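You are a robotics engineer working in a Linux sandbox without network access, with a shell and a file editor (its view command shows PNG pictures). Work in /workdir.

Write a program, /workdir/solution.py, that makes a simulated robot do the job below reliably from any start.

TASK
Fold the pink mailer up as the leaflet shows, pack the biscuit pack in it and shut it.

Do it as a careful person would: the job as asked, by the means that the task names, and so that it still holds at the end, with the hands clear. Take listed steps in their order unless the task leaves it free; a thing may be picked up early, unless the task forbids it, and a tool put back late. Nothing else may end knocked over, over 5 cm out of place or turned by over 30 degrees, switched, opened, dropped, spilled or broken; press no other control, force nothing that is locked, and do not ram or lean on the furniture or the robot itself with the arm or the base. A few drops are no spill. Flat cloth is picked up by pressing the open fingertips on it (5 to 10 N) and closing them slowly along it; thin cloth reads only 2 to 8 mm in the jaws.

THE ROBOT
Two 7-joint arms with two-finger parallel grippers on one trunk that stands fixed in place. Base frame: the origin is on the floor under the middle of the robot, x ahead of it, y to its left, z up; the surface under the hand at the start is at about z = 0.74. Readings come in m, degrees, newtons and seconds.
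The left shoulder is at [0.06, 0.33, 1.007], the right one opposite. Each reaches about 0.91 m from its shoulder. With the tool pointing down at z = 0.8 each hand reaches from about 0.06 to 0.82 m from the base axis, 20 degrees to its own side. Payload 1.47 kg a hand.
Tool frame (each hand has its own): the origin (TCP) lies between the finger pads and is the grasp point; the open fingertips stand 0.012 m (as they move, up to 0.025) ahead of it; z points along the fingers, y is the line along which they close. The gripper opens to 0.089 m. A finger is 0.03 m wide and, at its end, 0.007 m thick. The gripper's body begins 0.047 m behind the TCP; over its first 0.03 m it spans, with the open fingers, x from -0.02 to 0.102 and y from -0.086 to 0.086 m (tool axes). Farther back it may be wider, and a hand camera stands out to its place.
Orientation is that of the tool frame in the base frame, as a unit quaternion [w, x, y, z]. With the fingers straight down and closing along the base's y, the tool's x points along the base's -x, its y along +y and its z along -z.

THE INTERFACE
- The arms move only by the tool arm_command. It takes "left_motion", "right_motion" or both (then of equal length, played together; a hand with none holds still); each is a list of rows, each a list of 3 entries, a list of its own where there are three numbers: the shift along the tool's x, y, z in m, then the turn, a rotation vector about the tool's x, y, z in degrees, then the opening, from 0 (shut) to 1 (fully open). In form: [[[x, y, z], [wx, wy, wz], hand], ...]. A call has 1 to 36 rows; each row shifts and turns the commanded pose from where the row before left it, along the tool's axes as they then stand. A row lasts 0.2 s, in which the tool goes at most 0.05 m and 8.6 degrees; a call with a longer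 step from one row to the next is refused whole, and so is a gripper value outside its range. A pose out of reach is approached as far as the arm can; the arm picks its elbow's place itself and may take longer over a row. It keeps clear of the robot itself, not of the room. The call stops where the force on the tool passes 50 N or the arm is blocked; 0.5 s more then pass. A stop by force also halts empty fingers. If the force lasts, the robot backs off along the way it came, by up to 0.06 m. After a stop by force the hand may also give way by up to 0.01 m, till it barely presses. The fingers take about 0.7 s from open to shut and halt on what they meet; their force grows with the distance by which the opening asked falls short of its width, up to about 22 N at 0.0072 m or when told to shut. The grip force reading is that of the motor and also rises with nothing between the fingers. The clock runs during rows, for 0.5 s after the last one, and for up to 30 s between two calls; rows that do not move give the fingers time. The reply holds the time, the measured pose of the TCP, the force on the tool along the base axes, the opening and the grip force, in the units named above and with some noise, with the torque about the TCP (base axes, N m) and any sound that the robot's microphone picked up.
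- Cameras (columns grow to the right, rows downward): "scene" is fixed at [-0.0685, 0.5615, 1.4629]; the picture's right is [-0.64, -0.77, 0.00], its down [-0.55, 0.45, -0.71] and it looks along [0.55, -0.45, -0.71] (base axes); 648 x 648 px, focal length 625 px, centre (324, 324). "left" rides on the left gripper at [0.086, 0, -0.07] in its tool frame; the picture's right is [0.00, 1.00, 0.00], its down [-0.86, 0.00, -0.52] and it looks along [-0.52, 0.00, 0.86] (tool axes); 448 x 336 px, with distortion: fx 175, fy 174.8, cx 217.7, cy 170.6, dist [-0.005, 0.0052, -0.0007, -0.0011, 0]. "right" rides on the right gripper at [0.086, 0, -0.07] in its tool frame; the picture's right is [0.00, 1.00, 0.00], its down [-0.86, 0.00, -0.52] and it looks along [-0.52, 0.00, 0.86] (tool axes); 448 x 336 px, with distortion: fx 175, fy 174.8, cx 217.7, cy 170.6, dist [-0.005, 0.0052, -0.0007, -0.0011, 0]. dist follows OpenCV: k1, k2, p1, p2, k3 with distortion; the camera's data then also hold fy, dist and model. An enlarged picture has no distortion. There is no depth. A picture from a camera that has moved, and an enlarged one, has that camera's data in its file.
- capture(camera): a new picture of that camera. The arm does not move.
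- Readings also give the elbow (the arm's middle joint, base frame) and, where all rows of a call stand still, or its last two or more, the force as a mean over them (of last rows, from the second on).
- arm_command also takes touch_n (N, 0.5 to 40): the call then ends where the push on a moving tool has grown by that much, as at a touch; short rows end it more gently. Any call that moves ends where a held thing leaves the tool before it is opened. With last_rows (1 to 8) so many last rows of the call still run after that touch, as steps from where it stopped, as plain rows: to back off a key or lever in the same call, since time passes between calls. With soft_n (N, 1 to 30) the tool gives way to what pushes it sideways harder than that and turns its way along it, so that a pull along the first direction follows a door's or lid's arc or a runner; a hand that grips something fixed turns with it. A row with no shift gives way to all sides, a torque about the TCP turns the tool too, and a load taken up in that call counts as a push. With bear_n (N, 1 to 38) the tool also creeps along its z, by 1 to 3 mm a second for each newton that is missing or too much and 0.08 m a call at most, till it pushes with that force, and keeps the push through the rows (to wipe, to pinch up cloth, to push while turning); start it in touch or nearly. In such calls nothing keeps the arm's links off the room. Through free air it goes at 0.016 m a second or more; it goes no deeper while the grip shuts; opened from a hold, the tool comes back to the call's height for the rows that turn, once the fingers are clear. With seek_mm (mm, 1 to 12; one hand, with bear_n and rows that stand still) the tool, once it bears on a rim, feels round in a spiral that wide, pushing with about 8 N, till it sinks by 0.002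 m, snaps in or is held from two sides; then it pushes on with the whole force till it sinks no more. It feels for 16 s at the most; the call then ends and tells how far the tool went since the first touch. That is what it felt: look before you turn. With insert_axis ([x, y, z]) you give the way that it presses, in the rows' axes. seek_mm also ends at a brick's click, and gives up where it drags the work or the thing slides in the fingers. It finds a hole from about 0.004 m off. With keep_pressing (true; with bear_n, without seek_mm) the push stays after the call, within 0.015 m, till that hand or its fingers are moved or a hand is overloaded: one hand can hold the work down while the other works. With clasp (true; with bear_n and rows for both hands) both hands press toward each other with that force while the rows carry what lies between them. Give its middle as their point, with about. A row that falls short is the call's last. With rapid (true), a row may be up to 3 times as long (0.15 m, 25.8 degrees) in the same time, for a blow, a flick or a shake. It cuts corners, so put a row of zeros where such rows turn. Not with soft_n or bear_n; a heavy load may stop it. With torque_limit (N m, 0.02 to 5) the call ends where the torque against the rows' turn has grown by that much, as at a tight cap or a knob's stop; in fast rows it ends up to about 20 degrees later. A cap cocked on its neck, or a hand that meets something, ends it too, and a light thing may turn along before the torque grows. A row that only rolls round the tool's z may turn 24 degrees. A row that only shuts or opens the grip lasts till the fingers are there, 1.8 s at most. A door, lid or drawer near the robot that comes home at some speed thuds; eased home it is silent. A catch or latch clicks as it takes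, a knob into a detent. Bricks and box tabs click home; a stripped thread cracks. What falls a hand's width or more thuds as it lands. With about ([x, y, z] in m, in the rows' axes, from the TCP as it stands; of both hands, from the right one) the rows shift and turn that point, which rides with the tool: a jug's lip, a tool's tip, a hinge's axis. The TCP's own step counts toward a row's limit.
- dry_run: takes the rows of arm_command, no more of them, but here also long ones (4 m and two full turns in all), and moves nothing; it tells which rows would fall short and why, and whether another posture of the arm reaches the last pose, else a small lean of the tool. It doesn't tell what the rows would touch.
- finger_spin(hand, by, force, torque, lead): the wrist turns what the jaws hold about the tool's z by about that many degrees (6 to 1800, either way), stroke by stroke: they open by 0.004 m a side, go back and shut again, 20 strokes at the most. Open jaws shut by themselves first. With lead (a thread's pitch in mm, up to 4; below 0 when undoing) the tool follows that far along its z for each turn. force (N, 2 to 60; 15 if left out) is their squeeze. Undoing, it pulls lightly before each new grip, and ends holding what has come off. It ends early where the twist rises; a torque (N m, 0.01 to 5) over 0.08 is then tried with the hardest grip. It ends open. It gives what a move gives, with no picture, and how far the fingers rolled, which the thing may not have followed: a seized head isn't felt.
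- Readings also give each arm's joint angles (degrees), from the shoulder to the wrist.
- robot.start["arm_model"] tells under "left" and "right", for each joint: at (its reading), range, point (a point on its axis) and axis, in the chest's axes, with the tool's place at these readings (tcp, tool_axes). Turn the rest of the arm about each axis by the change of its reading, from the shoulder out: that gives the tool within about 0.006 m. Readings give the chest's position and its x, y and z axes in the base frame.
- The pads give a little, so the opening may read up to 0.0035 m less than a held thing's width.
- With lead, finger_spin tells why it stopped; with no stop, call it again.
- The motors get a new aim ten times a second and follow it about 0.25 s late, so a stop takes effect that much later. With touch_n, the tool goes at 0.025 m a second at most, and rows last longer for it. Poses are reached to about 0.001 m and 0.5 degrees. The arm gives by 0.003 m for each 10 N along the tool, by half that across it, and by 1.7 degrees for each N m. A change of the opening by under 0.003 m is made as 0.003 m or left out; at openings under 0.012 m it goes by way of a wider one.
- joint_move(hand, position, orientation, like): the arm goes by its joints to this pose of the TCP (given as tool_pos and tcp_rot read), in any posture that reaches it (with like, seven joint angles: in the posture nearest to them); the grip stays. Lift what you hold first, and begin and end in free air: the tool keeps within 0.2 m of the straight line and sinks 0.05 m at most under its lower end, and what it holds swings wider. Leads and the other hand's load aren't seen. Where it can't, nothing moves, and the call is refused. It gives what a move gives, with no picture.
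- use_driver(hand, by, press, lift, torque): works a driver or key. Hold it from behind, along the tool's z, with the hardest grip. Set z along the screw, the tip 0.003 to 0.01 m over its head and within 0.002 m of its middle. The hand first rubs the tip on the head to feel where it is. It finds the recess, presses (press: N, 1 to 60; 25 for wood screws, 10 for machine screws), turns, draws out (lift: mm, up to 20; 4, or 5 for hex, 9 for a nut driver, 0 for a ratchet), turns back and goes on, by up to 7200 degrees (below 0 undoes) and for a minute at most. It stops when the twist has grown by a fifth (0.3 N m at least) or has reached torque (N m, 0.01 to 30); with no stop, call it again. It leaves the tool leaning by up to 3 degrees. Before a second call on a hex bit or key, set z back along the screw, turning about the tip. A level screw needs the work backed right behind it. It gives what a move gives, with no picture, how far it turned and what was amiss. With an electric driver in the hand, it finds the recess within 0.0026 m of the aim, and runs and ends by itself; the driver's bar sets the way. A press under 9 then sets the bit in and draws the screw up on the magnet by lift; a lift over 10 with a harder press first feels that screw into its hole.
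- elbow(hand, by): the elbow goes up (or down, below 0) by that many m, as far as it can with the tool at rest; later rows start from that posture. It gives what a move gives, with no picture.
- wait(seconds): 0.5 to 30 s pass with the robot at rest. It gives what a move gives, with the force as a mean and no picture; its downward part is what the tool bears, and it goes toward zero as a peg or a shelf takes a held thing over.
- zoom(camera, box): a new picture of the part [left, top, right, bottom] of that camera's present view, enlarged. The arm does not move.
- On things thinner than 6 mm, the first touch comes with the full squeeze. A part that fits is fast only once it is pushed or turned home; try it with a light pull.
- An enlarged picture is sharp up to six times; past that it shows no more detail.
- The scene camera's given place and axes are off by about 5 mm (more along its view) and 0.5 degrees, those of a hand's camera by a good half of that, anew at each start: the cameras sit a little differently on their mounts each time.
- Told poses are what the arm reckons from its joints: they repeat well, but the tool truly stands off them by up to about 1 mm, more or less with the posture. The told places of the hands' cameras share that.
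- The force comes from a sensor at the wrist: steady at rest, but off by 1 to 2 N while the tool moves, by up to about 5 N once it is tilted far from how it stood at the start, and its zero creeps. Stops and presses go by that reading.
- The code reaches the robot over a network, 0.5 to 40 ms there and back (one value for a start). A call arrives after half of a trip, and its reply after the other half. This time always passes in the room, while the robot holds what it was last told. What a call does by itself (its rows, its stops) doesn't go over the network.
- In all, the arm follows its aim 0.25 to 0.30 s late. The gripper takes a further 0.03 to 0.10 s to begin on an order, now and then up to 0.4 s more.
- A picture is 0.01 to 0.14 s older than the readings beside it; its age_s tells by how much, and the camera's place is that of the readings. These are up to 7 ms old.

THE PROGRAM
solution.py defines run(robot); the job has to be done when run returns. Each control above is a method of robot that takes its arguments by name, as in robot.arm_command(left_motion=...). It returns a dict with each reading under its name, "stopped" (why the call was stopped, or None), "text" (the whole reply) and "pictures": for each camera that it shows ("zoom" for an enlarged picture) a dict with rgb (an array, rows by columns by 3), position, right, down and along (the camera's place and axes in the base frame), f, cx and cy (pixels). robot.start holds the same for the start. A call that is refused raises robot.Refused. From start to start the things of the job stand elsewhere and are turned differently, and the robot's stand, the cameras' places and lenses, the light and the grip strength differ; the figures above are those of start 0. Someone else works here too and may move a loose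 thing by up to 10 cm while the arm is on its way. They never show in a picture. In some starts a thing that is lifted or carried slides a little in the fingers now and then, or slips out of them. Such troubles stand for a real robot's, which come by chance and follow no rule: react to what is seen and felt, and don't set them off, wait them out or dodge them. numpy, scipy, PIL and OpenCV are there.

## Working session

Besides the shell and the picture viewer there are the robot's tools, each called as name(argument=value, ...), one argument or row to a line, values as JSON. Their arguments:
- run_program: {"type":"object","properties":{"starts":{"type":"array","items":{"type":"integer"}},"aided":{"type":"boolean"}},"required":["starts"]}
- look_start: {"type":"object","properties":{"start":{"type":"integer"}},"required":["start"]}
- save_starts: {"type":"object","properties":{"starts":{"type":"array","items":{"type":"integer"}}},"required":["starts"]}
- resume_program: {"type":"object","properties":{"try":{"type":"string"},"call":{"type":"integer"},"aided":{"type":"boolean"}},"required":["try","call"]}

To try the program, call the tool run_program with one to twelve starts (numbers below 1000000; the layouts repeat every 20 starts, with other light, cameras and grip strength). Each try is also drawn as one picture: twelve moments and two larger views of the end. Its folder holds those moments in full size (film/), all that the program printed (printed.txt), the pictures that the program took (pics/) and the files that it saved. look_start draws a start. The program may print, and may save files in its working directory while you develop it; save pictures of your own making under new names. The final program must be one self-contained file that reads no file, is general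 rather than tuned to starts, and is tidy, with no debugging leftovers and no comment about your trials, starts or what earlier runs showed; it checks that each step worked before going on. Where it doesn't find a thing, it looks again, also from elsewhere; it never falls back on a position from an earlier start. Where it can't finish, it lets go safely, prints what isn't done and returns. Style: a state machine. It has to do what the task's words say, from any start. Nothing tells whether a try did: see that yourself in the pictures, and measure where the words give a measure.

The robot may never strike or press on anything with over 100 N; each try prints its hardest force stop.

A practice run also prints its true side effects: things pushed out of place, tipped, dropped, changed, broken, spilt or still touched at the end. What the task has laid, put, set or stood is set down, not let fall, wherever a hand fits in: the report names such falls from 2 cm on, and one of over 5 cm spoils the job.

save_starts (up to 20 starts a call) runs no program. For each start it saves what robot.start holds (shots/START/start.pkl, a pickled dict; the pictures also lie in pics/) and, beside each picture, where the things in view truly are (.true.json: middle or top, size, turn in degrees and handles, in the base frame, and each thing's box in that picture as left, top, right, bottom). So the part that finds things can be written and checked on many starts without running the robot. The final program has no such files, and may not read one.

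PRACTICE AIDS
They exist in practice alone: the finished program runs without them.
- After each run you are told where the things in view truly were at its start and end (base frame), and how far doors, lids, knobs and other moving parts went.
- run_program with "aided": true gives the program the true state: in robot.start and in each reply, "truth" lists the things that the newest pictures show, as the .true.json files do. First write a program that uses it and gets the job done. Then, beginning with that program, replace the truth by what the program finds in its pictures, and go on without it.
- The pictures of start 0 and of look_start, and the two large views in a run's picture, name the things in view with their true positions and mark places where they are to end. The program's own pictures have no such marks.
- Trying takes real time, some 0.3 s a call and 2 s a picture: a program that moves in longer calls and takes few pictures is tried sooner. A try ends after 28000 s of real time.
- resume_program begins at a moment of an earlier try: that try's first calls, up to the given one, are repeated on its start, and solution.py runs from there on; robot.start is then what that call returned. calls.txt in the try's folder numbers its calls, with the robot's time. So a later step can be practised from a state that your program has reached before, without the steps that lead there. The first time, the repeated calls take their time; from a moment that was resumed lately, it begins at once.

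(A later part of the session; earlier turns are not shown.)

```bash
cd /workdir && cat src/p4.py
```

```text
# ---------------------------------------------------------------- the job

SEARCH_MIDDLE = (380, 130, 0)
WORK_X_RANGE, WORK_Y, WORK_HEADING = (390, 455), 205, -26

# Places high over the table to park the hands and to search from, each with its camera's bearing.
POSTS = [{'left': ((400, 470, 1000), 140), 'right': ((400, -150, 1020), 130)},
         {'left': ((330, 330, 1070), 150), 'right': ((340, -110, 1050), 185)},
         {'left': ((480, 430, 1050), 90), 'right': ((470, -40, 1060), 100)}]

# Ways to keep the card still, in the mailer's frame; an aim is what tool_axes takes.
Pin = namedtuple('Pin', 'hand spot aim force')
PINS = {'back wall': Pin('left', (72, -58), (-35, 40, 55), (4, 0, 25)),
        'base': Pin('left', (16, -56), (-35, 40, 55), (5, 0, 27)),
        'left of base': Pin('left', (20, 64), (-25, 38, 65), (0, 0, 28)),
        'right side': Pin('right', (-8, -124), (90, 45, -90), (0, 0, 28))}
Hold = namedtuple('Hold', 'point aim opening width')
FRONT_HOLDS = {'left': Hold((-52.5, 50, 24), (90, 20, 90), 0.35, CARD),
               'right': Hold((-52.5, -72, 20), (90, 8, -90), 0.45, CARD)}
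SIDE_HOLD = Hold((-27, -89.8, 24), (180,), 0.4, 9.5)

GRIP = -66  # where along the front edge the right hand works
GIVE = np.array([0.9, 0.9, 0.45])  # how far a finger and the card yield to a newton
LID_CAUGHT = 66  # from this angle of the lid on, its flap is inside the box
PACK_LENGTH, PACK_WIDTH = 130, 50
TRIES = 6


class Job:
    """The state machine. A state does one step, checks it and returns the state to go on with."""

    def __init__(self, robot):
        self.robot = robot
        self.arms = Arms(robot)
        self.eyes = Eyes(robot, self.arms)
        self.mailer = Mailer(*SEARCH_MIDDLE)
        self.loose = set()
        self.holding = {}
        self.work_place = None
        self.carried = False
        self.route = []
        self.tries = Counter()

    def run(self, state=('survey',), lost=True):
        while state:
            name = ' '.join(state).replace('_', ' ')
            self.tries[state] += 1
            if self.tries[state] > TRIES:
                print(f'Not done: the step "{name}" and all after it, up to shutting the packed mailer.')
                break
            try:
                if lost:
                    self.find_mailer()
                    self.fetch_mailer()
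                lost = False
                state = getattr(self, state[0])(*state[1:])
            except (Setback, self.robot.Refused) as trouble:
                print(f'Setback in "{name}": {trouble}')
                self.back_off()
                lost = True
        else:
            print('The mailer is folded, packed and shut.')
        self.back_off()

    # ---- places and holds

    def park(self, hand, post=POSTS[0]):
        point, camera = post[hand]
        self.arms.swing(hand, Step(np.array(point, float), tool_axes(camera), 0))

    def back_off(self):
        """Let go, draw both hands back along their fingers and take them well clear."""
        arms = self.arms
        for hand in sorted(SIDE, key=lambda hand: hand in self.holding):
            try:
                if arms.loaded and hand == 'right':
                    self.return_pack()
                self.let_go(hand)
                point, axes, opening, _ = arms.goal[hand]
                if point[2] < TABLE + 230:
                    if arms.width(hand) > 1.5 and opening < 0.05:
                        arms.move(hand, Step(opening=min(1, (arms.width(hand) + 15) / SPAN), rows=3))
                    point = point - axes[:, 2] * 60
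                    arms.move(hand, Step(point), Step(np.r_[point[:2], max(point[2], TABLE + 240)]), speed=120)
                self.park(hand)
            except (Setback, self.robot.Refused) as trouble:
                print(f'The {hand} hand could not get clear: {trouble}')

    def let_go(self, hand):
        if hand in self.holding:
            _, way_out = self.holding.pop(hand)
            self.arms.move(hand, *way_out, speed=80)

    def pin(self, name):
        """Pin the flat card to the table with the shut fingers, braced against the other hand's push."""
        m, arms = self.mailer, self.arms
        hand, spot, aim, force = PINS[name]
        if self.held(hand) == name:
            return
        axes, force = m.aim(*aim), m.axes @ force
        above = m.tip((*spot, 50), axes)
        away = above._replace(point=above.point - 90 * axes[:, 2])
        if hand in self.holding:
            arms.move(hand, *self.holding.pop(hand)[1][:2], speed=80)
        else:
            arms.swing(hand, away, above)
        clear = m.tip((*spot, CARD + 2 + 14 * abs(axes[2, 0]) + 5 * abs(axes[2, 1])), axes)
        arms.move(hand, above, clear, STILL)
        self.holding[hand] = name, [Step(clear.point + Z, rows=3), above, away]
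        zero, give = arms.force(hand), arms.give(hand)
        arms.move(hand, arms.shifted(hand, -2 * Z), arms.shifted(hand, -2 * Z - 0.9 * give * force[2], rows=4), STILL)
        for _ in range(8):
            lack = force - (arms.force(hand) - zero)
            if abs(lack[2]) < 3 and np.hypot(*lack[:2]) < 1.5:
                return
            change = -0.75 * give * lack[2] - 0.4 * lack * [1, 1, 0]
            arms.move(hand, arms.shifted(hand, np.clip(change, -6, 6), rows=3), STILL)
        raise Setback('the card is not pinned down')

    def pinch(self, hand, name, hold):
        """Take a standing wall between the fingers, unless they have it already."""
        m, arms = self.mailer, self.arms
        point, aim, opening, width = hold

        def has_it():
            return abs(arms.width(hand) - width) < 0.6 * width

        def at(back, opening, rows=1):
            step = m.tip(point, m.aim(*aim), opening, rows=rows)
            return step._replace(point=step.point - back * step.axes[:, 2])

        if self.held(hand) == name and has_it():
            return
        self.let_go(hand)
        above = at(105, opening)
        arms.swing(hand, above._replace(point=above.point + m.axes @ [-35, 70 * SIDE[hand], 50]), at(0, opening))
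        if not self.holding:
            arms.move(hand, above)
            self.look(SIDE)
        arms.move(hand, at(105, opening), at(0, opening), at(0, 0, 4), STILL)
        self.holding[hand] = name, self.way_out(hand, opening)
        if not has_it():
            raise Setback(f'the {name} is not between the fingers')

    def way_out(self, hand, opening):
        point, axes, *_ = self.arms.goal[hand]
        return [Step(point, axes, opening, 3), Step(point - axes[:, 2] * 50), Step(point - axes[:, 2] * 110)]

    def hold_front(self, hand):
        """Hold the front wall with one hand; the left one takes the box over from the right one."""
        if hand == 'left' and self.held('right') == 'front wall':
            self.clear_away('right')
        self.pinch(hand, 'front wall', FRONT_HOLDS[hand])
        if hand == 'left':
            self.clear_away('right')

    def held(self, hand):
        return self.holding.get(hand, [None])[0]

    def clear_away(self, hand):
        if hand in self.holding:
            self.let_go(hand)
            self.arms.swing(hand, self.lookout(hand))

    def slide_mailer(self, hand):
        """Slide the mailer by its front wall to where both hands reach all round it."""
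        m, hold = self.mailer, FRONT_HOLDS[hand]
        self.hold_front(hand)
        m.put(*self.work_place)
        self.arms.move(hand, m.tip(hold.point, m.aim(*hold.aim)), STILL, speed=100, spin=15)
        self.holding[hand] = 'front wall', self.way_out(hand, hold.opening)
        m.angles['front'] = 90
        self.inspect(OTHER[hand], 'back', 'lid')

    def at_work_place(self):
        off = np.subtract([*self.mailer.origin[:2], self.mailer.heading], self.work_place)
        return np.linalg.norm(off * [1, 1, 3]) < 18

    def fetch_mailer(self):
        """Bring the open box back if it has been moved away from the work place."""
        if self.carried and not self.at_work_place() and self.mailer.angles['lid'] < 10:
            self.slide_mailer('left')
            self.back_off()

    # ---- looks

    def lookout(self, hand):
        return self.mailer.tip((10, 160 * SIDE[hand], 215), tool_axes(144 - 10 * SIDE[hand]))

    def look(self, hands, *creases):
        """Measure the mailer anew. A crease whose panels are not seen gives an angle that passes no test."""
        self.loose.update(creases)
        return self.eyes.measure(self.mailer, hands, creases)

    def go(self, hand, step):
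        if np.linalg.norm(self.arms.goal[hand].point - step.point) > 10:
            self.arms.swing(hand, step)

    def inspect(self, hand, *creases):
        """Look at the mailer from above the hand's own side of it."""
        self.go(hand, self.lookout(hand))
        return self.look([hand], *creases)

    def inspect_from_both_sides(self, *creases):
        for hand in SIDE:
            self.go(hand, self.lookout(hand))
        return self.look(SIDE, *creases)

    def inspect_front(self):
        """Look at the blank with both hands, the right one from above the front edge."""
        self.go('right', self.over_edge())
        return self.look(SIDE, 'front', 'back')

    def over_edge(self):
        return self.mailer.tip((-113, GRIP, 120), self.mailer.aim(90, 7, 180), 0.5, 180)

    def find_mailer(self):
        """Search for the mailer from where the hands are, then from other posts, and see how it is folded."""
        for post in [None, *POSTS[1:]]:
            for hand in post or ():
                self.park(hand, post)
            if self.eyes.search(self.mailer, self.loose):
                if self.loose:
                    self.inspect_from_both_sides(*self.loose)
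                if self.loose or post:
                    self.back_off()
                return
        raise Setback('the mailer is not in sight')

    def find_pack(self):
        """Search for the pack from beside the mailer, then from other posts."""
        self.go('right', self.lookout('right'))
        for post in [None, *POSTS]:
            if post:
                self.park('right', post)
            for camera in ('right', 'scene', 'left'):
                pack = self.eyes.find_pack(camera)
                if pack:
                    return pack
        raise Setback('the pack is not in sight')

    # ---- lifting an edge that lies flat

    def feel_table(self):
        """How high the table is just before the blank's front edge; None if it does not reach that far."""
        m, arms = self.mailer, self.arms

        def at(height):
            return m.tip((-113, GRIP, height), self.over_edge().axes, 0.5, 180)

        arms.move('right', at(20), at(4), STILL)
        zero = arms.force('right')
        for height in range(0, -5, -1):
            arms.move('right', at(height), STILL)
            if (arms.force('right') - zero)[2] > 2.5:
                break
        level = arms.point('right')[2] - at(0).point[2]
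        arms.move('right', at(4))
        return level if level > -1.5 else None

    def draw_blank_in(self):
        """Slide the blank away from the table's edge with the hand that pins it."""
        m, arms = self.mailer, self.arms
        shift, eased = 18 * m.axes[:, 0], 14 * arms.give('left')
        arms.move('right', self.over_edge())
        arms.move('left', arms.shifted('left', eased), arms.shifted('left', eased + shift), STILL, speed=30)
        name, way_out = self.holding['left']
        self.holding['left'] = name, [step._replace(point=step.point + shift) for step in way_out]
        m.put(*(m.origin + shift)[:2], m.heading)

    def engage(self, edge, axes, force):
        """Set the front finger's pad against the blank's front edge; tells how far past it the hand aims."""
        m, arms = self.mailer, self.arms

        def at(depth, height=-0.6, rows=1):
            return m.tip(edge + [depth, 0, height], axes, 0.5, 180, rows=rows)

        arms.move('right', at(-4, 2), STILL)
        zero, depth = arms.force('right'), 0.8 * force
        arms.move('right', at(-3, rows=2), at(depth, rows=7), STILL)
        for _ in range(4):
            felt = -(arms.force('right') - zero) @ m.axes[:, 0]
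            if felt > 0.88 * force:
                return depth
            depth += min(3, 0.8 * (force - felt))
            arms.move('right', at(depth), STILL)
        raise Setback('the finger finds no hold on the front edge')

    def lift_edge(self, crease, push, pull, top, speed):
        """Swing the front edge up about a crease by friction alone, and ease it down again."""
        m, arms = self.mailer, self.arms
        self.inspect_front()
        level = self.feel_table()
        if level is None:
            return self.draw_blank_in()
        hinge = PANELS[crease].hinge[0]
        length = hinge + 105.2
        axes, start = self.over_edge().axes, m.angles[crease] * (m.angles[crease] > 3)
        sink = min(3, length * cos_sin(start)[1])

        def edge(angle):
            c, s = cos_sin(angle)
            return np.array([hinge - length * c, GRIP, length * s - sink + level])

        def at(angle, share=1.0, pull=pull):
            c, s = cos_sin(angle)
            load = pull * min(1, (angle - start) / 14) * np.array([s, 0, c]) + push * np.array([c, 0, -s])
            return m.tip(edge(angle) + load * [share * depth / push, 0, GIVE[2]], axes, 0.5, 180)

        depth = self.engage(edge(start), axes, push + (hinge > 0))
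        arms.move('right', *map(at, np.arange(start + 3, top + 1, 3)), STILL, speed=speed)
        arms.move('right', *(at(angle, 0.8, min(pull, 2)) for angle in range(top - 9, 19, -7)), speed=2 * speed)
        off = arms.goal['right'].point - 25 * m.axes[:, 0]
        arms.move('right', Step(off), self.over_edge())

    # ---- handling the pack

    def make_way(self):
        """Take the left hand far enough aside for the right one to reach into the box."""
        self.let_go('left')
        self.go('left', self.mailer.tip((-10, 270, 220), self.mailer.aim(150)))

    def pack_corners(self, pack):
        corners = np.array([(1, 1, 0), (1, -1, 0), (-1, 1, 0), (-1, -1, 0)]) * [PACK_LENGTH / 2, PACK_WIDTH / 2, 0]
        return self.mailer.from_base(pack.centre + corners @ turn(Z, pack.along).T)

    def lies_right(self, pack):
        """Whether the pack lies in the middle of the box and leaves room for the wings and the tuck flap."""
        u, v, _ = self.pack_corners(pack).T
        return u.min() > -42 and u.max() < 35 and abs(v).max() < 79

    def move_pack(self, *steps, speed=150):
        self.route += steps
        self.arms.move('right', *steps, STILL, speed=speed)

    def pick_pack(self, pack):
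        """Take the pack across its width, looking at it again on the way down."""
        arms = self.arms
        camera = (pack.along + 10) % 180 - 10
        boxed = np.all(abs(self.pack_corners(pack).mean(0)[:2]) < [50, 50])
        floor, wide = (TABLE + CARD, 0.7) if boxed else (TABLE, 0.95)
< truncated lines 342-474 >
... 38), (106, 130, 40),
                                          (114, 80, 40), (122, 42, 38), (134, 42, 32))]
        arms.move('left', *lift, *push, speed=120)
        arms.move('left', on_face(146, 42, 30), on_face(154, 42, 30), on_face(162, 42, 30), STILL, speed=30)
        arms.wait(8)
        ease = [on_face(angle, 42, lean) for angle, lean in ((145, 30), (130, 34), (115, 38), (100, 42), (85, 45))]
        arms.move('left', *ease, m.tip((110, v, 50), m.aim(90, 45, 0)), speed=60)
        arms.move('left', m.tip((150, v, 90), m.aim(90, 25, 0)), beside)
        arms.swing('left', m.tip((30, 190, 215), m.aim(130)))
        m.angles.update({'back': 86, 'left back ear': -15, 'right back ear': -15})
        return ('carry',) if self.look(SIDE, 'front', 'back', 'lid')['back'] > 78 else ('fold_back',)

    def carry(self):
        """Bring the mailer to the work place, which is also well away from the table's edge."""
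        self.park('left')
        self.clear_away('right')
        self.slide_mailer('right')
        self.carried = self.at_work_place()
        return ('fold_ear', 'left', 'back') if self.carried else ('carry',)

    def fold_ear(self, hand, wall):
        """Sweep an ear nearly flat against its wall, from where it springs back to square."""
        m, arms, s = self.mailer, self.arms, SIDE[hand]
        self.hold_front(OTHER[hand])
        ear = f'{hand} {wall} ear'
        self.inspect(hand, wall, 'lid', ear)
        attempt = self.tries['fold_ear', hand, wall]
        if wall == 'back':
            axes, u, top, way_in = m.aim(180, 48, 112 * s), 66.5, 167, np.array([9 + 3 * attempt, 25 * s, 40])
        else:
            axes, u, top, way_in = m.aim(180, 30 * (s > 0), 90 * s), -65.5, 163, np.array([3 - 3 * attempt, 0, 40])

        def at(angle, shift=(0, 0, 0)):
            step = m.touch(ear, u, s * (126 + 0.16 * max(0, 30 - angle)), axes, {**m.angles, ear: angle})
            return step._replace(point=step.point + m.axes @ shift)

        arms.swing(hand, at(-28, way_in + [0, 45 * s, 150]), at(-28))
        arms.move(hand, at(-28, way_in), at(-28, way_in * X))
        arms.move(hand, *map(at, (0, 25, 50, 75, 100, 120, 140, top)), STILL, speed=80)
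        arms.wait(3 * attempt)
        arms.move(hand, *map(at, (140, 110, 80, 60)), at(60, (0, 40 * s, 70)), speed=100)
        m.angles[ear] = 92
        if not self.inspect(hand, wall, 'lid', ear)[ear] > 84:
            return 'fold_ear', hand, wall
        if wall == 'back':
            return 'fold_ear', hand, 'front'
        return ('fold_ear', 'right', 'back') if hand == 'left' else ('square_back',)

    def square_back(self):
        """Bring the back wall upright, so that its ears lie low enough for the sides to roll over them."""
        m, arms = self.mailer, self.arms
        self.hold_front('left')
        if not self.inspect('right', 'back', 'lid')['back'] > 85:
            axes = m.aim(180)
            arms.move('right', *(m.tip(point, axes) for point in ((40, -130, 235), (140, -55, 235), (140, -55, 172))))
            arms.move('right', m.tip((56 - 6 * self.tries[('square_back',)], -55, 172), axes), STILL,
                      m.tip((100, -55, 172), axes), speed=80)
            arms.move('right', m.tip((100, -55, 235), axes), self.lookout('right'))
            if not self.look(['right'], 'back', 'lid')['back'] > 82:
                return ('square_back',)
        return 'raise_side', 'right'

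    def hold_for_side(self, hand):
        if hand == 'right':
            self.hold_front('left')
        else:
            self.pinch('right', 'right wall', SIDE_HOLD)
            self.clear_away('left')

    def side_stands(self, hand):
        return self.inspect(hand, *side_angles(hand, 0, 0, 0))[f'{hand} outer'] > 35

    def raise_side(self, hand):
        """Take a side up by its edge with the outer finger's pad; it curls as it rises."""
        m, arms, s, holder = self.mailer, self.arms, SIDE[hand], OTHER[hand]
        self.hold_for_side(hand)
        arms.clicks = 0
        if self.side_stands(hand):
            return 'roll_side', hand
        axes, held = m.aim(180, 7, 90 * s), arms.goal[holder]

        def at_edge(depth, height=1.5, rows=1):
            return m.tip((-27, s * (205.8 - depth), height), axes, 1, 90 * s, rows=rows)

        def at(outer, top, inner, below, opening):
            angles, over = side_angles(hand, outer, top, inner), outer + top + inner > 83
            point, _ = folded(f'{hand} inner', (-27, s * (205.8 - below * over), 0), angles)
            return m.tip(point - Z * below * (not over) - s * depth * Y, axes, opening, 90 * s)

        arms.move(hand, at_edge(-12, 80))
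        arms.move_both({hand: [at_edge(-8), STILL], holder: [Step(held.point + 7 * Z)]})
        zero = arms.force(hand)
        for depth in np.arange(-1, 8, 1.5):
            arms.move(hand, at_edge(depth, rows=2), STILL)
            felt = s * (arms.force(hand) - zero) @ m.axes[:, 1]
            if felt > 1.5:
                break
        depth += 0.55 * (4 - felt)
        path = [at(*row) for row in (
            (1, 3, 3, 4, 1), (3, 7, 7, 4, 1), (6, 12, 11, 4, 1), (12, 17, 14, 4, 1), (20, 21, 14, 5, 1),
            (30, 23, 14, 7, 0.8), (40, 24, 14, 10, 0.6), (52, 25, 14, 13, 0.4), (65, 26, 14, 14, 0.3),
            (78, 30, 14, 13, 0.25), (91, 38, 14, 12, 0.2), (91, 48, 14, 10, 0.17))]
        arms.move_both({hand: [at_edge(depth), path[0]._replace(rows=3), STILL], holder: [held._replace(rows=4)]})
        arms.move(hand, *path[1:], STILL, speed=60)
        arms.move(hand, *path[10:6:-1], m.tip((-27, 175 * s, 85), axes, 0.3, 90 * s),
                  m.tip((-27, 175 * s, 125), axes, 0.3, 90 * s), speed=100)
        m.angles.update(side_angles(hand, 48, 22, 4))
        return 'roll_side' if self.side_stands(hand) else 'raise_side', hand

    def roll_side(self, hand):
        """Roll a side over the ears till both of its tabs have clicked into their slots."""
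        m, arms = self.mailer, self.arms
        self.hold_for_side(hand)
        if arms.clicks < 2:
            self.roll_and_press(hand)
        if arms.clicks < 2:
            return 'roll_side' if self.side_stands(hand) else 'raise_side', hand
        m.angles.update(side_angles(hand, 90, 82, 98), back=89)
        self.loose -= {*side_angles(hand, 0, 0, 0), f'{hand} front ear', f'{hand} back ear'}
        if not self.inspect(hand, 'lid', f'{hand} outer')[f'{hand} outer'] > 84:
            return 'raise_side', hand
        return ('raise_side', 'left') if hand == 'right' else ('fold_wing', 'left')

    def roll_and_press(self, hand):
        """Roll a side in with the inner finger, then pinch it and push its tabs home."""
        m, arms, s = self.mailer, self.arms, SIDE[hand]
        axes = m.aim(180)

        def at(outer, top, inner, radius):
            angles = side_angles(hand, outer, top, inner)
            point, normal = folded(f'{hand} inner', (-27, s * (153.1 + radius), 0), angles)
            level = s * normal[1]
            point = point + normal * (max(3.25 * abs(level), 10.25 * level - 12 * normal[2]) - 1.5)
            gap = 62 if top + inner <= 95 else max(0, 91.45 - s * point[1])
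            return m.tip(point, axes, gap / SPAN, -90 * s, 3.25)

        def on_wall(height, opening=0, rows=4):
            return m.tip((-27, 89.8 * s, height), axes, opening, rows=rows)

        arms.move(hand, *(m.tip((-27, 178 * s, height), axes, 0.7, -90 * s, 3.25) for height in (150, 68)))
        roll = [at(*row) for row in ((62, 28, 5, 24), (78, 30, 5, 24), (92, 35, 10, 26), (92, 55, 15, 30),
                                     (92, 75, 15, 35), (92, 90, 15, 39), (91, 90, 35, 41), (91, 90, 50, 42))]
        squeeze = [at(91, 90, inner, radius)._replace(rows=3) for inner, radius in ((62, 42), (72, 38), (81, 35))]
        arms.move(hand, *roll, speed=60)
        arms.move(hand, *squeeze, STILL, on_wall(24), STILL, speed=60)
        for _ in range(3):
            if arms.width(hand) > 10.5:
                arms.move(hand, Step(opening=0.22, rows=3), on_wall(15, 0.22, 2), on_wall(15), on_wall(21), STILL)
        arms.move(hand, arms.shifted(hand, -2 * Z - 10 * arms.give(hand), rows=3), STILL,
                  Step(opening=0.3, rows=5), on_wall(75, 0.3), m.tip((0, 90 * s, 75), axes, rows=3))
        arms.move(hand, m.tip((0, 90 * s, 59), axes), STILL, speed=60)
        for _ in range(4):
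            clicked = arms.clicks >= 2
            arms.move(hand, arms.shifted(hand, -5 * arms.give(hand), rows=2), STILL)
            if clicked:
                break
        arms.move(hand, m.tip((0, 90 * s, 75), axes), m.tip((-10, 130 * s, 150), axes))

    def fold_wing(self, hand):
        """Sweep a wing round with the front finger and squeeze it to the lid, which the rear finger backs."""
        m, arms, s = self.mailer, self.arms, SIDE[hand]
        self.hold_for_side(hand)
        wing = f'{hand} wing'
        self.inspect(hand, 'lid', wing)
        axes = m.aim(-90 * s, 60, 90 * s)

        def at(angle, lid):
            point, normal = folded(wing, (153.6, 116 * s, 0), {'back': 90, 'lid': lid, wing: angle})
            point = point - 15 * m.axes.T @ axes[:, 0] + 3.25 * abs(normal[0]) * normal
            return m.tip(point, axes, (60 if angle < 100 else 51.25 - point[0]) / SPAN, 180, 3.25)

        path = [at(*row) for row in ((-12, 0), (15, 8), (35, 9), (55, 7), (75, 3), (95, 0), (115, 0), (132, 0),
                                     (148, 0), (165, 0))]
        clear = path[0]._replace(point=path[0].point + m.axes @ [10 - 30 * s, 55 * s, 115])
        arms.swing(hand, clear)
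        arms.move(hand, Step(path[0].point + m.axes @ [4, 15 * s, 45]), path[0])
        arms.move(hand, *path[1:], STILL, speed=60)
        arms.wait(4 * self.tries['fold_wing', hand])
        arms.move(hand, *path[8:3:-1], Step(path[4].point + m.axes @ [0, 50 * s, 30]), speed=80)
        arms.move(hand, clear._replace(opening=0))
        m.angles[wing] = 93
        if not self.inspect(hand, 'lid', wing)[wing] > 89:
            return 'fold_wing', hand
        return ('fold_wing', 'right') if hand == 'left' else ('fold_tuck',)

    def fold_tuck(self):
        """Pinch the tuck flap and crease it, laying the lid back so that the pack can go in."""
        m, arms = self.mailer, self.arms
        self.hold_front('left')
        self.inspect('right', 'lid', 'tuck')

        def at(lid, tuck, opening=0, radius=18):
            point, _ = folded('tuck', (207.2 + radius, -25, CARD / 2), {'back': 90, 'lid': lid, 'tuck': tuck})
            return m.tip(point, m.axes @ turn(-Y, lid + tuck) @ tool_axes(90, 15, -90), opening)

        lid, tuck = m.angles['lid'], m.angles['tuck']
        arms.move('right', at(lid, tuck, 0.4, 85), at(lid, tuck, 0.4), at(lid, tuck)._replace(rows=4))
        rows = (-15, 18), (-30, 40), (-42, 62), (-50, 82), (-54, 100)
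        arms.move('right', *(at(min(lid, back), max(tuck, bent)) for back, bent in rows), STILL, speed=60)
        arms.wait(3)
        arms.move('right', at(-40, 78), at(-24, 55), at(-24, 55, 0.4)._replace(rows=3), at(-24, 55, 0.4, 85), speed=80)
        m.angles.update(lid=-24, tuck=55)
        angles = self.inspect('right', 'lid', 'tuck')
        return ('pack',) if angles['lid'] < -13 and angles['tuck'] > 22 else ('fold_tuck',)

    def pack(self):
        """Bring the pack into the box."""
        self.make_way()
        self.place_pack(self.pick_pack(self.find_pack()))
        return ('check_pack',)

    def check_pack(self):
        """See that the pack lies flat where it was set down."""
        self.inspect_from_both_sides('lid', 'tuck')
        packs = [self.eyes.find_pack(hand, TABLE + CARD, self.mailer.origin) for hand in SIDE]
        packs = [pack for pack in packs if pack]
        return ('shut',) if packs and all(map(self.lies_right, packs)) else ('pack',)

    def shut(self):
        """Turn the lid down with the rear finger while the front one steers the tuck flap into the box."""
        m, arms = self.mailer, self.arms
        if self.inspect_from_both_sides('lid', 'tuck')['lid'] > LID_CAUGHT:
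            return ('press_lid',)
        start = m.angles['lid'], m.angles['tuck']

        def at(lid, tuck, press=1.0):
            point, normal = folded('tuck', (207.2 + 28, 0, 0), {'back': 90, 'lid': lid, 'tuck': tuck})
            lean = np.clip((lid - 10) / 3, -10, 12)
            gap = 29 / cos_sin(lid - lean)[0] - 2
            behind = 6.5 * np.clip((100 - lid - tuck) / 20, 0, 1)
            point = point - press * (4 * GIVE * normal + np.clip((lid - 35) / 4.5, 0, 7) * Z)
            return m.tip(point, m.aim(90, lean, 180), gap / SPAN, 180, behind)

        def on_lid(lid):
            point, _ = folded('lid', (105.6 + 47, 0, 0), {'back': 90, 'lid': lid})
            return m.tip(point - 4 * Z, m.aim(90, 3, 180), 0.9, 0, rows=3)

        rows = [np.maximum(start, row) for row in ((-18, 64), (-8, 72), (5, 80), (20, 89), (30, 96), (40, 102),
                                                   (50, 109), (58, 114), (65, 115))]
        touch = at(*start, -0.5)
        arms.swing('left', touch._replace(point=touch.point + m.axes @ [0, 60, 70]))
        arms.move('left', Step(touch.point + m.axes @ [8, 0, 30]), touch)
        arms.move('left', *(at(*row, 0.6) for row in rows if row[0] <= 20), STILL, speed=50)
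        stop = m.touch('back', 82.5, 0, m.aim(0, 35, -30), {'back': 90})
        away = Step(stop.point + m.axes @ [40, -20, 30]), Step(stop.point + m.axes @ [60, -100, 50])
        arms.move('right', arms.shifted('right', m.axes @ [0, -90, 0]))
        arms.swing('right', stop._replace(point=stop.point + m.axes @ [60, -200, 130]), stop)
        arms.move('right', *away[::-1], Step(stop.point + m.axes @ [15, 0, 0]))
        arms.move('right', Step(stop.point - 3 * m.axes[:, 0]), speed=50)
        flap_in = m.tip((-42, 0, 58.5), m.aim(90, 5, 180), 0.61, 180, rows=2)
        arms.move('left', *(at(*row) for row in rows if row[0] > 20), flap_in, STILL,
                  *map(on_lid, (77, 85, 91)), STILL, speed=50)
        arms.move('right', *away)
        arms.move('left', arms.shifted('left', 60 * Z), self.lookout('left'))
        return ('press_lid',)

    def lid_angle(self):
        self.mailer.angles.update(lid=90, tuck=90)
        return self.inspect_from_both_sides('lid', 'tuck')['lid']

    def press_lid(self):
        """Press the lid home. Only a lid whose flap sticks in the box has stayed down; any other springs back."""
        m, arms = self.mailer, self.arms
        arms.wait(2)
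        if not self.lid_angle() > LID_CAUGHT:
            return ('shut',)
        axes = m.aim(160)
        arms.move('left', m.tip((-28, 0, 215), axes), m.tip((-28, 0, 110), axes))
        arms.move('left', m.tip((-28, 0, 49), axes), STILL, speed=50)
        arms.wait(3)
        arms.move('left', m.tip((-28, 0, 110), axes), self.lookout('left'))
        return None if self.lid_angle() > 89.5 else ('press_lid',)


def run(robot):
    Job(robot).run()
```

```bash
cd /workdir && sed -n 335,480p src/p4.py
```

```text
    def pick_pack(self, pack):
        """Take the pack across its width, looking at it again on the way down."""
        arms = self.arms
        camera = (pack.along + 10) % 180 - 10
        boxed = np.all(abs(self.pack_corners(pack).mean(0)[:2]) < [50, 50])
        floor, wide = (TABLE + CARD, 0.7) if boxed else (TABLE, 0.95)

        def over(height, opening=wide, rows=1):
            axes = tool_axes(camera + (pack.along - camera + 90) % 180 - 90)
            return Step(np.r_[pack.centre[:2], floor + height + finger_reach(0.56)], axes, opening, rows)

        arms.swing('right', over(110))
        for _ in range(2):
            pack = self.eyes.find_pack('right', floor, pack.centre)
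            if not pack:
                raise Setback('the pack is no longer where it was')
            arms.move('right', over(60), STILL)
        if arms.feel('right', over(8), 25):
            raise Setback('a finger has met something beside the pack')
        arms.move('right', over(8, 0, 4), STILL)
        if abs(arms.width('right') - PACK_WIDTH) > 7:
            raise Setback('the pack is not between the fingers')
        self.route, arms.loaded = [arms.goal['right']], True
        self.move_pack(over(78 if boxed else 26, 0), speed=100)
        return boxed

    def place_pack(self, boxed):
        """Carry the pack low to the box, over its wall, and set it down on the base."""
        m, arms = self.mailer, self.arms

        def at(u, v, height, opening=0, rows=1):
            return m.tip((u, v, height), m.aim(90), 0.56)._replace(opening=opening, rows=rows)

        if not boxed:
            self.move_pack(at(70, -245, 28))
            self.inspect('left', 'lid', 'tuck')
            self.make_way()
            self.move_pack(at(20, -200, 80), at(-30, -125, 80), at(-30, -60, 80))
        self.move_pack(at(-22, 0, 80))
        pack = self.eyes.find_pack('right', TABLE + 72, arms.point('right'))
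        if abs(arms.width('right') - PACK_WIDTH) > 7:
            raise Setback('the pack has slipped')
        v = -np.clip(m.from_base(pack.centre)[1], -30, 30) if pack else 0
        self.move_pack(at(-8, v, 70), speed=80)
        arms.feel('right', at(-4, v, 9.5), 15)
        if arms.point('right')[2] > at(-4, v, 35).point[2]:
            raise Setback('the pack does not go into the box')
        arms.loaded = False
        arms.move('right', Step(opening=0.68, rows=4), STILL, at(-4, v, 55, 0.68), at(-30, v, 90, 0.68),
                  at(-40, -150, 150, 0.68))

    def return_pack(self):
        """Take a pack that is still in the hand back the way it came, and set it down."""
        arms = self.arms
        arms.loaded = False
        if arms.width('right') > PACK_WIDTH / 2:
            reached = np.argmin([np.linalg.norm(step.point - arms.point('right')) for step in self.route])
            arms.move('right', *self.route[reached:0:-1], speed=100)
            arms.feel('right', self.route[0], 15)
            arms.move('right', Step(opening=0.7, rows=4), STILL)

    # ---- states

    def survey(self):
        """Learn from several views of the flat blank how the cameras really sit."""
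        m, arms = self.mailer, self.arms
        self.park('left')
        views = []
        for hand, s in (('right', -1), ('left', 1)):
            for point, aim in (((90, 50 * s, 215), (130 - 20 * s, 0, 0)), ((40, 30 * s, 210), (10, 10, 190 - 50 * s))):
                arms.swing(hand, m.tip(point, m.aim(*aim)))
                views.append(self.eyes.view(hand, m.corners()))
            if hand == 'right':
                self.park(hand)
                views.append(self.eyes.view('scene', m.corners()))
        self.eyes.calibrate(m, views)
        self.work_place = np.clip(m.origin[0] + 50, *WORK_X_RANGE), WORK_Y, WORK_HEADING
        return ('crease_back',)

    def crease_back(self):
        """Turn the front of the blank up like a page, so that the lid end will stand off the table."""
        if self.mailer.angles['back'] < 13:
            self.pin('back wall')
            self.lift_edge('back', 7 + min(3, self.tries[('crease_back',)]), 1.6, 54, 60)
        self.pin('base')
        return ('crease_front',) if self.inspect_front()['back'] >= 13 else ('crease_back',)

    def crease_front(self):
        """Lift the front wall far enough for a finger to get under it."""
        if self.mailer.angles['front'] < 11:
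            self.pin('base')
            self.lift_edge('front', 12 + min(3, self.tries[('crease_front',)]), 4.7, 45, 30)
        self.pin('left of base')
        return ('fold_front',) if self.inspect_front()['front'] >= 11 else ('crease_front',)

    def fold_front(self):
        """Fold the front wall well past upright and keep it there, so that it springs back to upright."""
        m, arms = self.mailer, self.arms
        self.pin('left of base')
        self.go('right', self.over_edge())
        axes = m.aim(90, 5, 180)

        def at(angle):
            point, normal = folded('front', (-105.2 + 13 * (angle >= 85), GRIP, 0), {'front': angle})
            point = point - 13 * Z * (angle < 85) - 4 * GIVE * normal
            return m.tip(np.maximum(point, [-np.inf, -np.inf, 2]), axes, 0.5, 180)

        arms.move('right', *(m.tip((-115, GRIP, height), axes, 0.5, 180) for height in (60, 3)))
        arms.move('right', *map(at, (15, 22, 30, 40, 50, 60, 75, 90, 105, 120, 135, 145, 155)), STILL, speed=60)
        arms.wait(8)
        arms.move('right', *map(at, (140, 120, 100, 80, 60)), speed=60)
        arms.move('right', m.tip((-80, GRIP, 90), axes, 0.5, 180), m.tip((-100, GRIP, 150), axes, 0.5, 180))
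        m.angles.update({'front': 86, 'left front ear': -10, 'right front ear': -10})
        return ('fold_back',) if self.look(SIDE, 'front', 'back')['front'] > 78 else ('fold_front',)

    def fold_back(self):
        """Get under the raised lid end, push it over and fold the back wall well past upright."""
        m, arms, v = self.mailer, self.arms, -35
        self.pin('right side')
        self.let_go('left')

        def under_edge(angle, depth, lean):
            edge, _ = folded('back', (253, v, 0), {'back': angle})
            c, s = cos_sin(lean)
            return m.tip(edge + 13.5 * np.array([c, 0, -s]) - depth * np.array([s, 0, c]), m.aim(90, lean, 0))

        def on_face(angle, radius, lean):
            return m.touch('back', 52.5 + radius, v, m.aim(90, lean, 0), {'back': angle})

        start, beside = under_edge(12, 28, 8), m.tip((150, 190, 200), m.aim(90, 10, 90))
        behind = start.point + 8 * m.axes[:, 0]
        if m.angles['back'] < 28:
            arms.move('left', m.tip((40, 80, 150), m.aim(90, 15, 0)))
        else:
            arms.swing('left', beside)
            arms.move('left', m.tip((240, 150, 170), start.axes))
        arms.move('left', start._replace(point=behind + 140 * Z), Step(behind), start)
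        lift = [under_edge(*row) for row in ((22, 26, 10), (32, 24, 14), (42, 21, 18), (52, 18, 20), (62, 15, 20))]
        push = [on_face(*row) for row in ((72, 186, 22), (84, 184, 30), (96, 175, 38), (106, 130, 40),
                                          (114, 80, 40), (122, 42, 38), (134, 42, 32))]
        arms.move('left', *lift, *push, speed=120)
        arms.move('left', on_face(146, 42, 30), on_face(154, 42, 30), on_face(162, 42, 30), STILL, speed=30)
        arms.wait(8)
        ease = [on_face(angle, 42, lean) for angle, lean in ((145, 30), (130, 34), (115, 38), (100, 42), (85, 45))]
        arms.move('left', *ease, m.tip((110, v, 50), m.aim(90, 45, 0)), speed=60)
```

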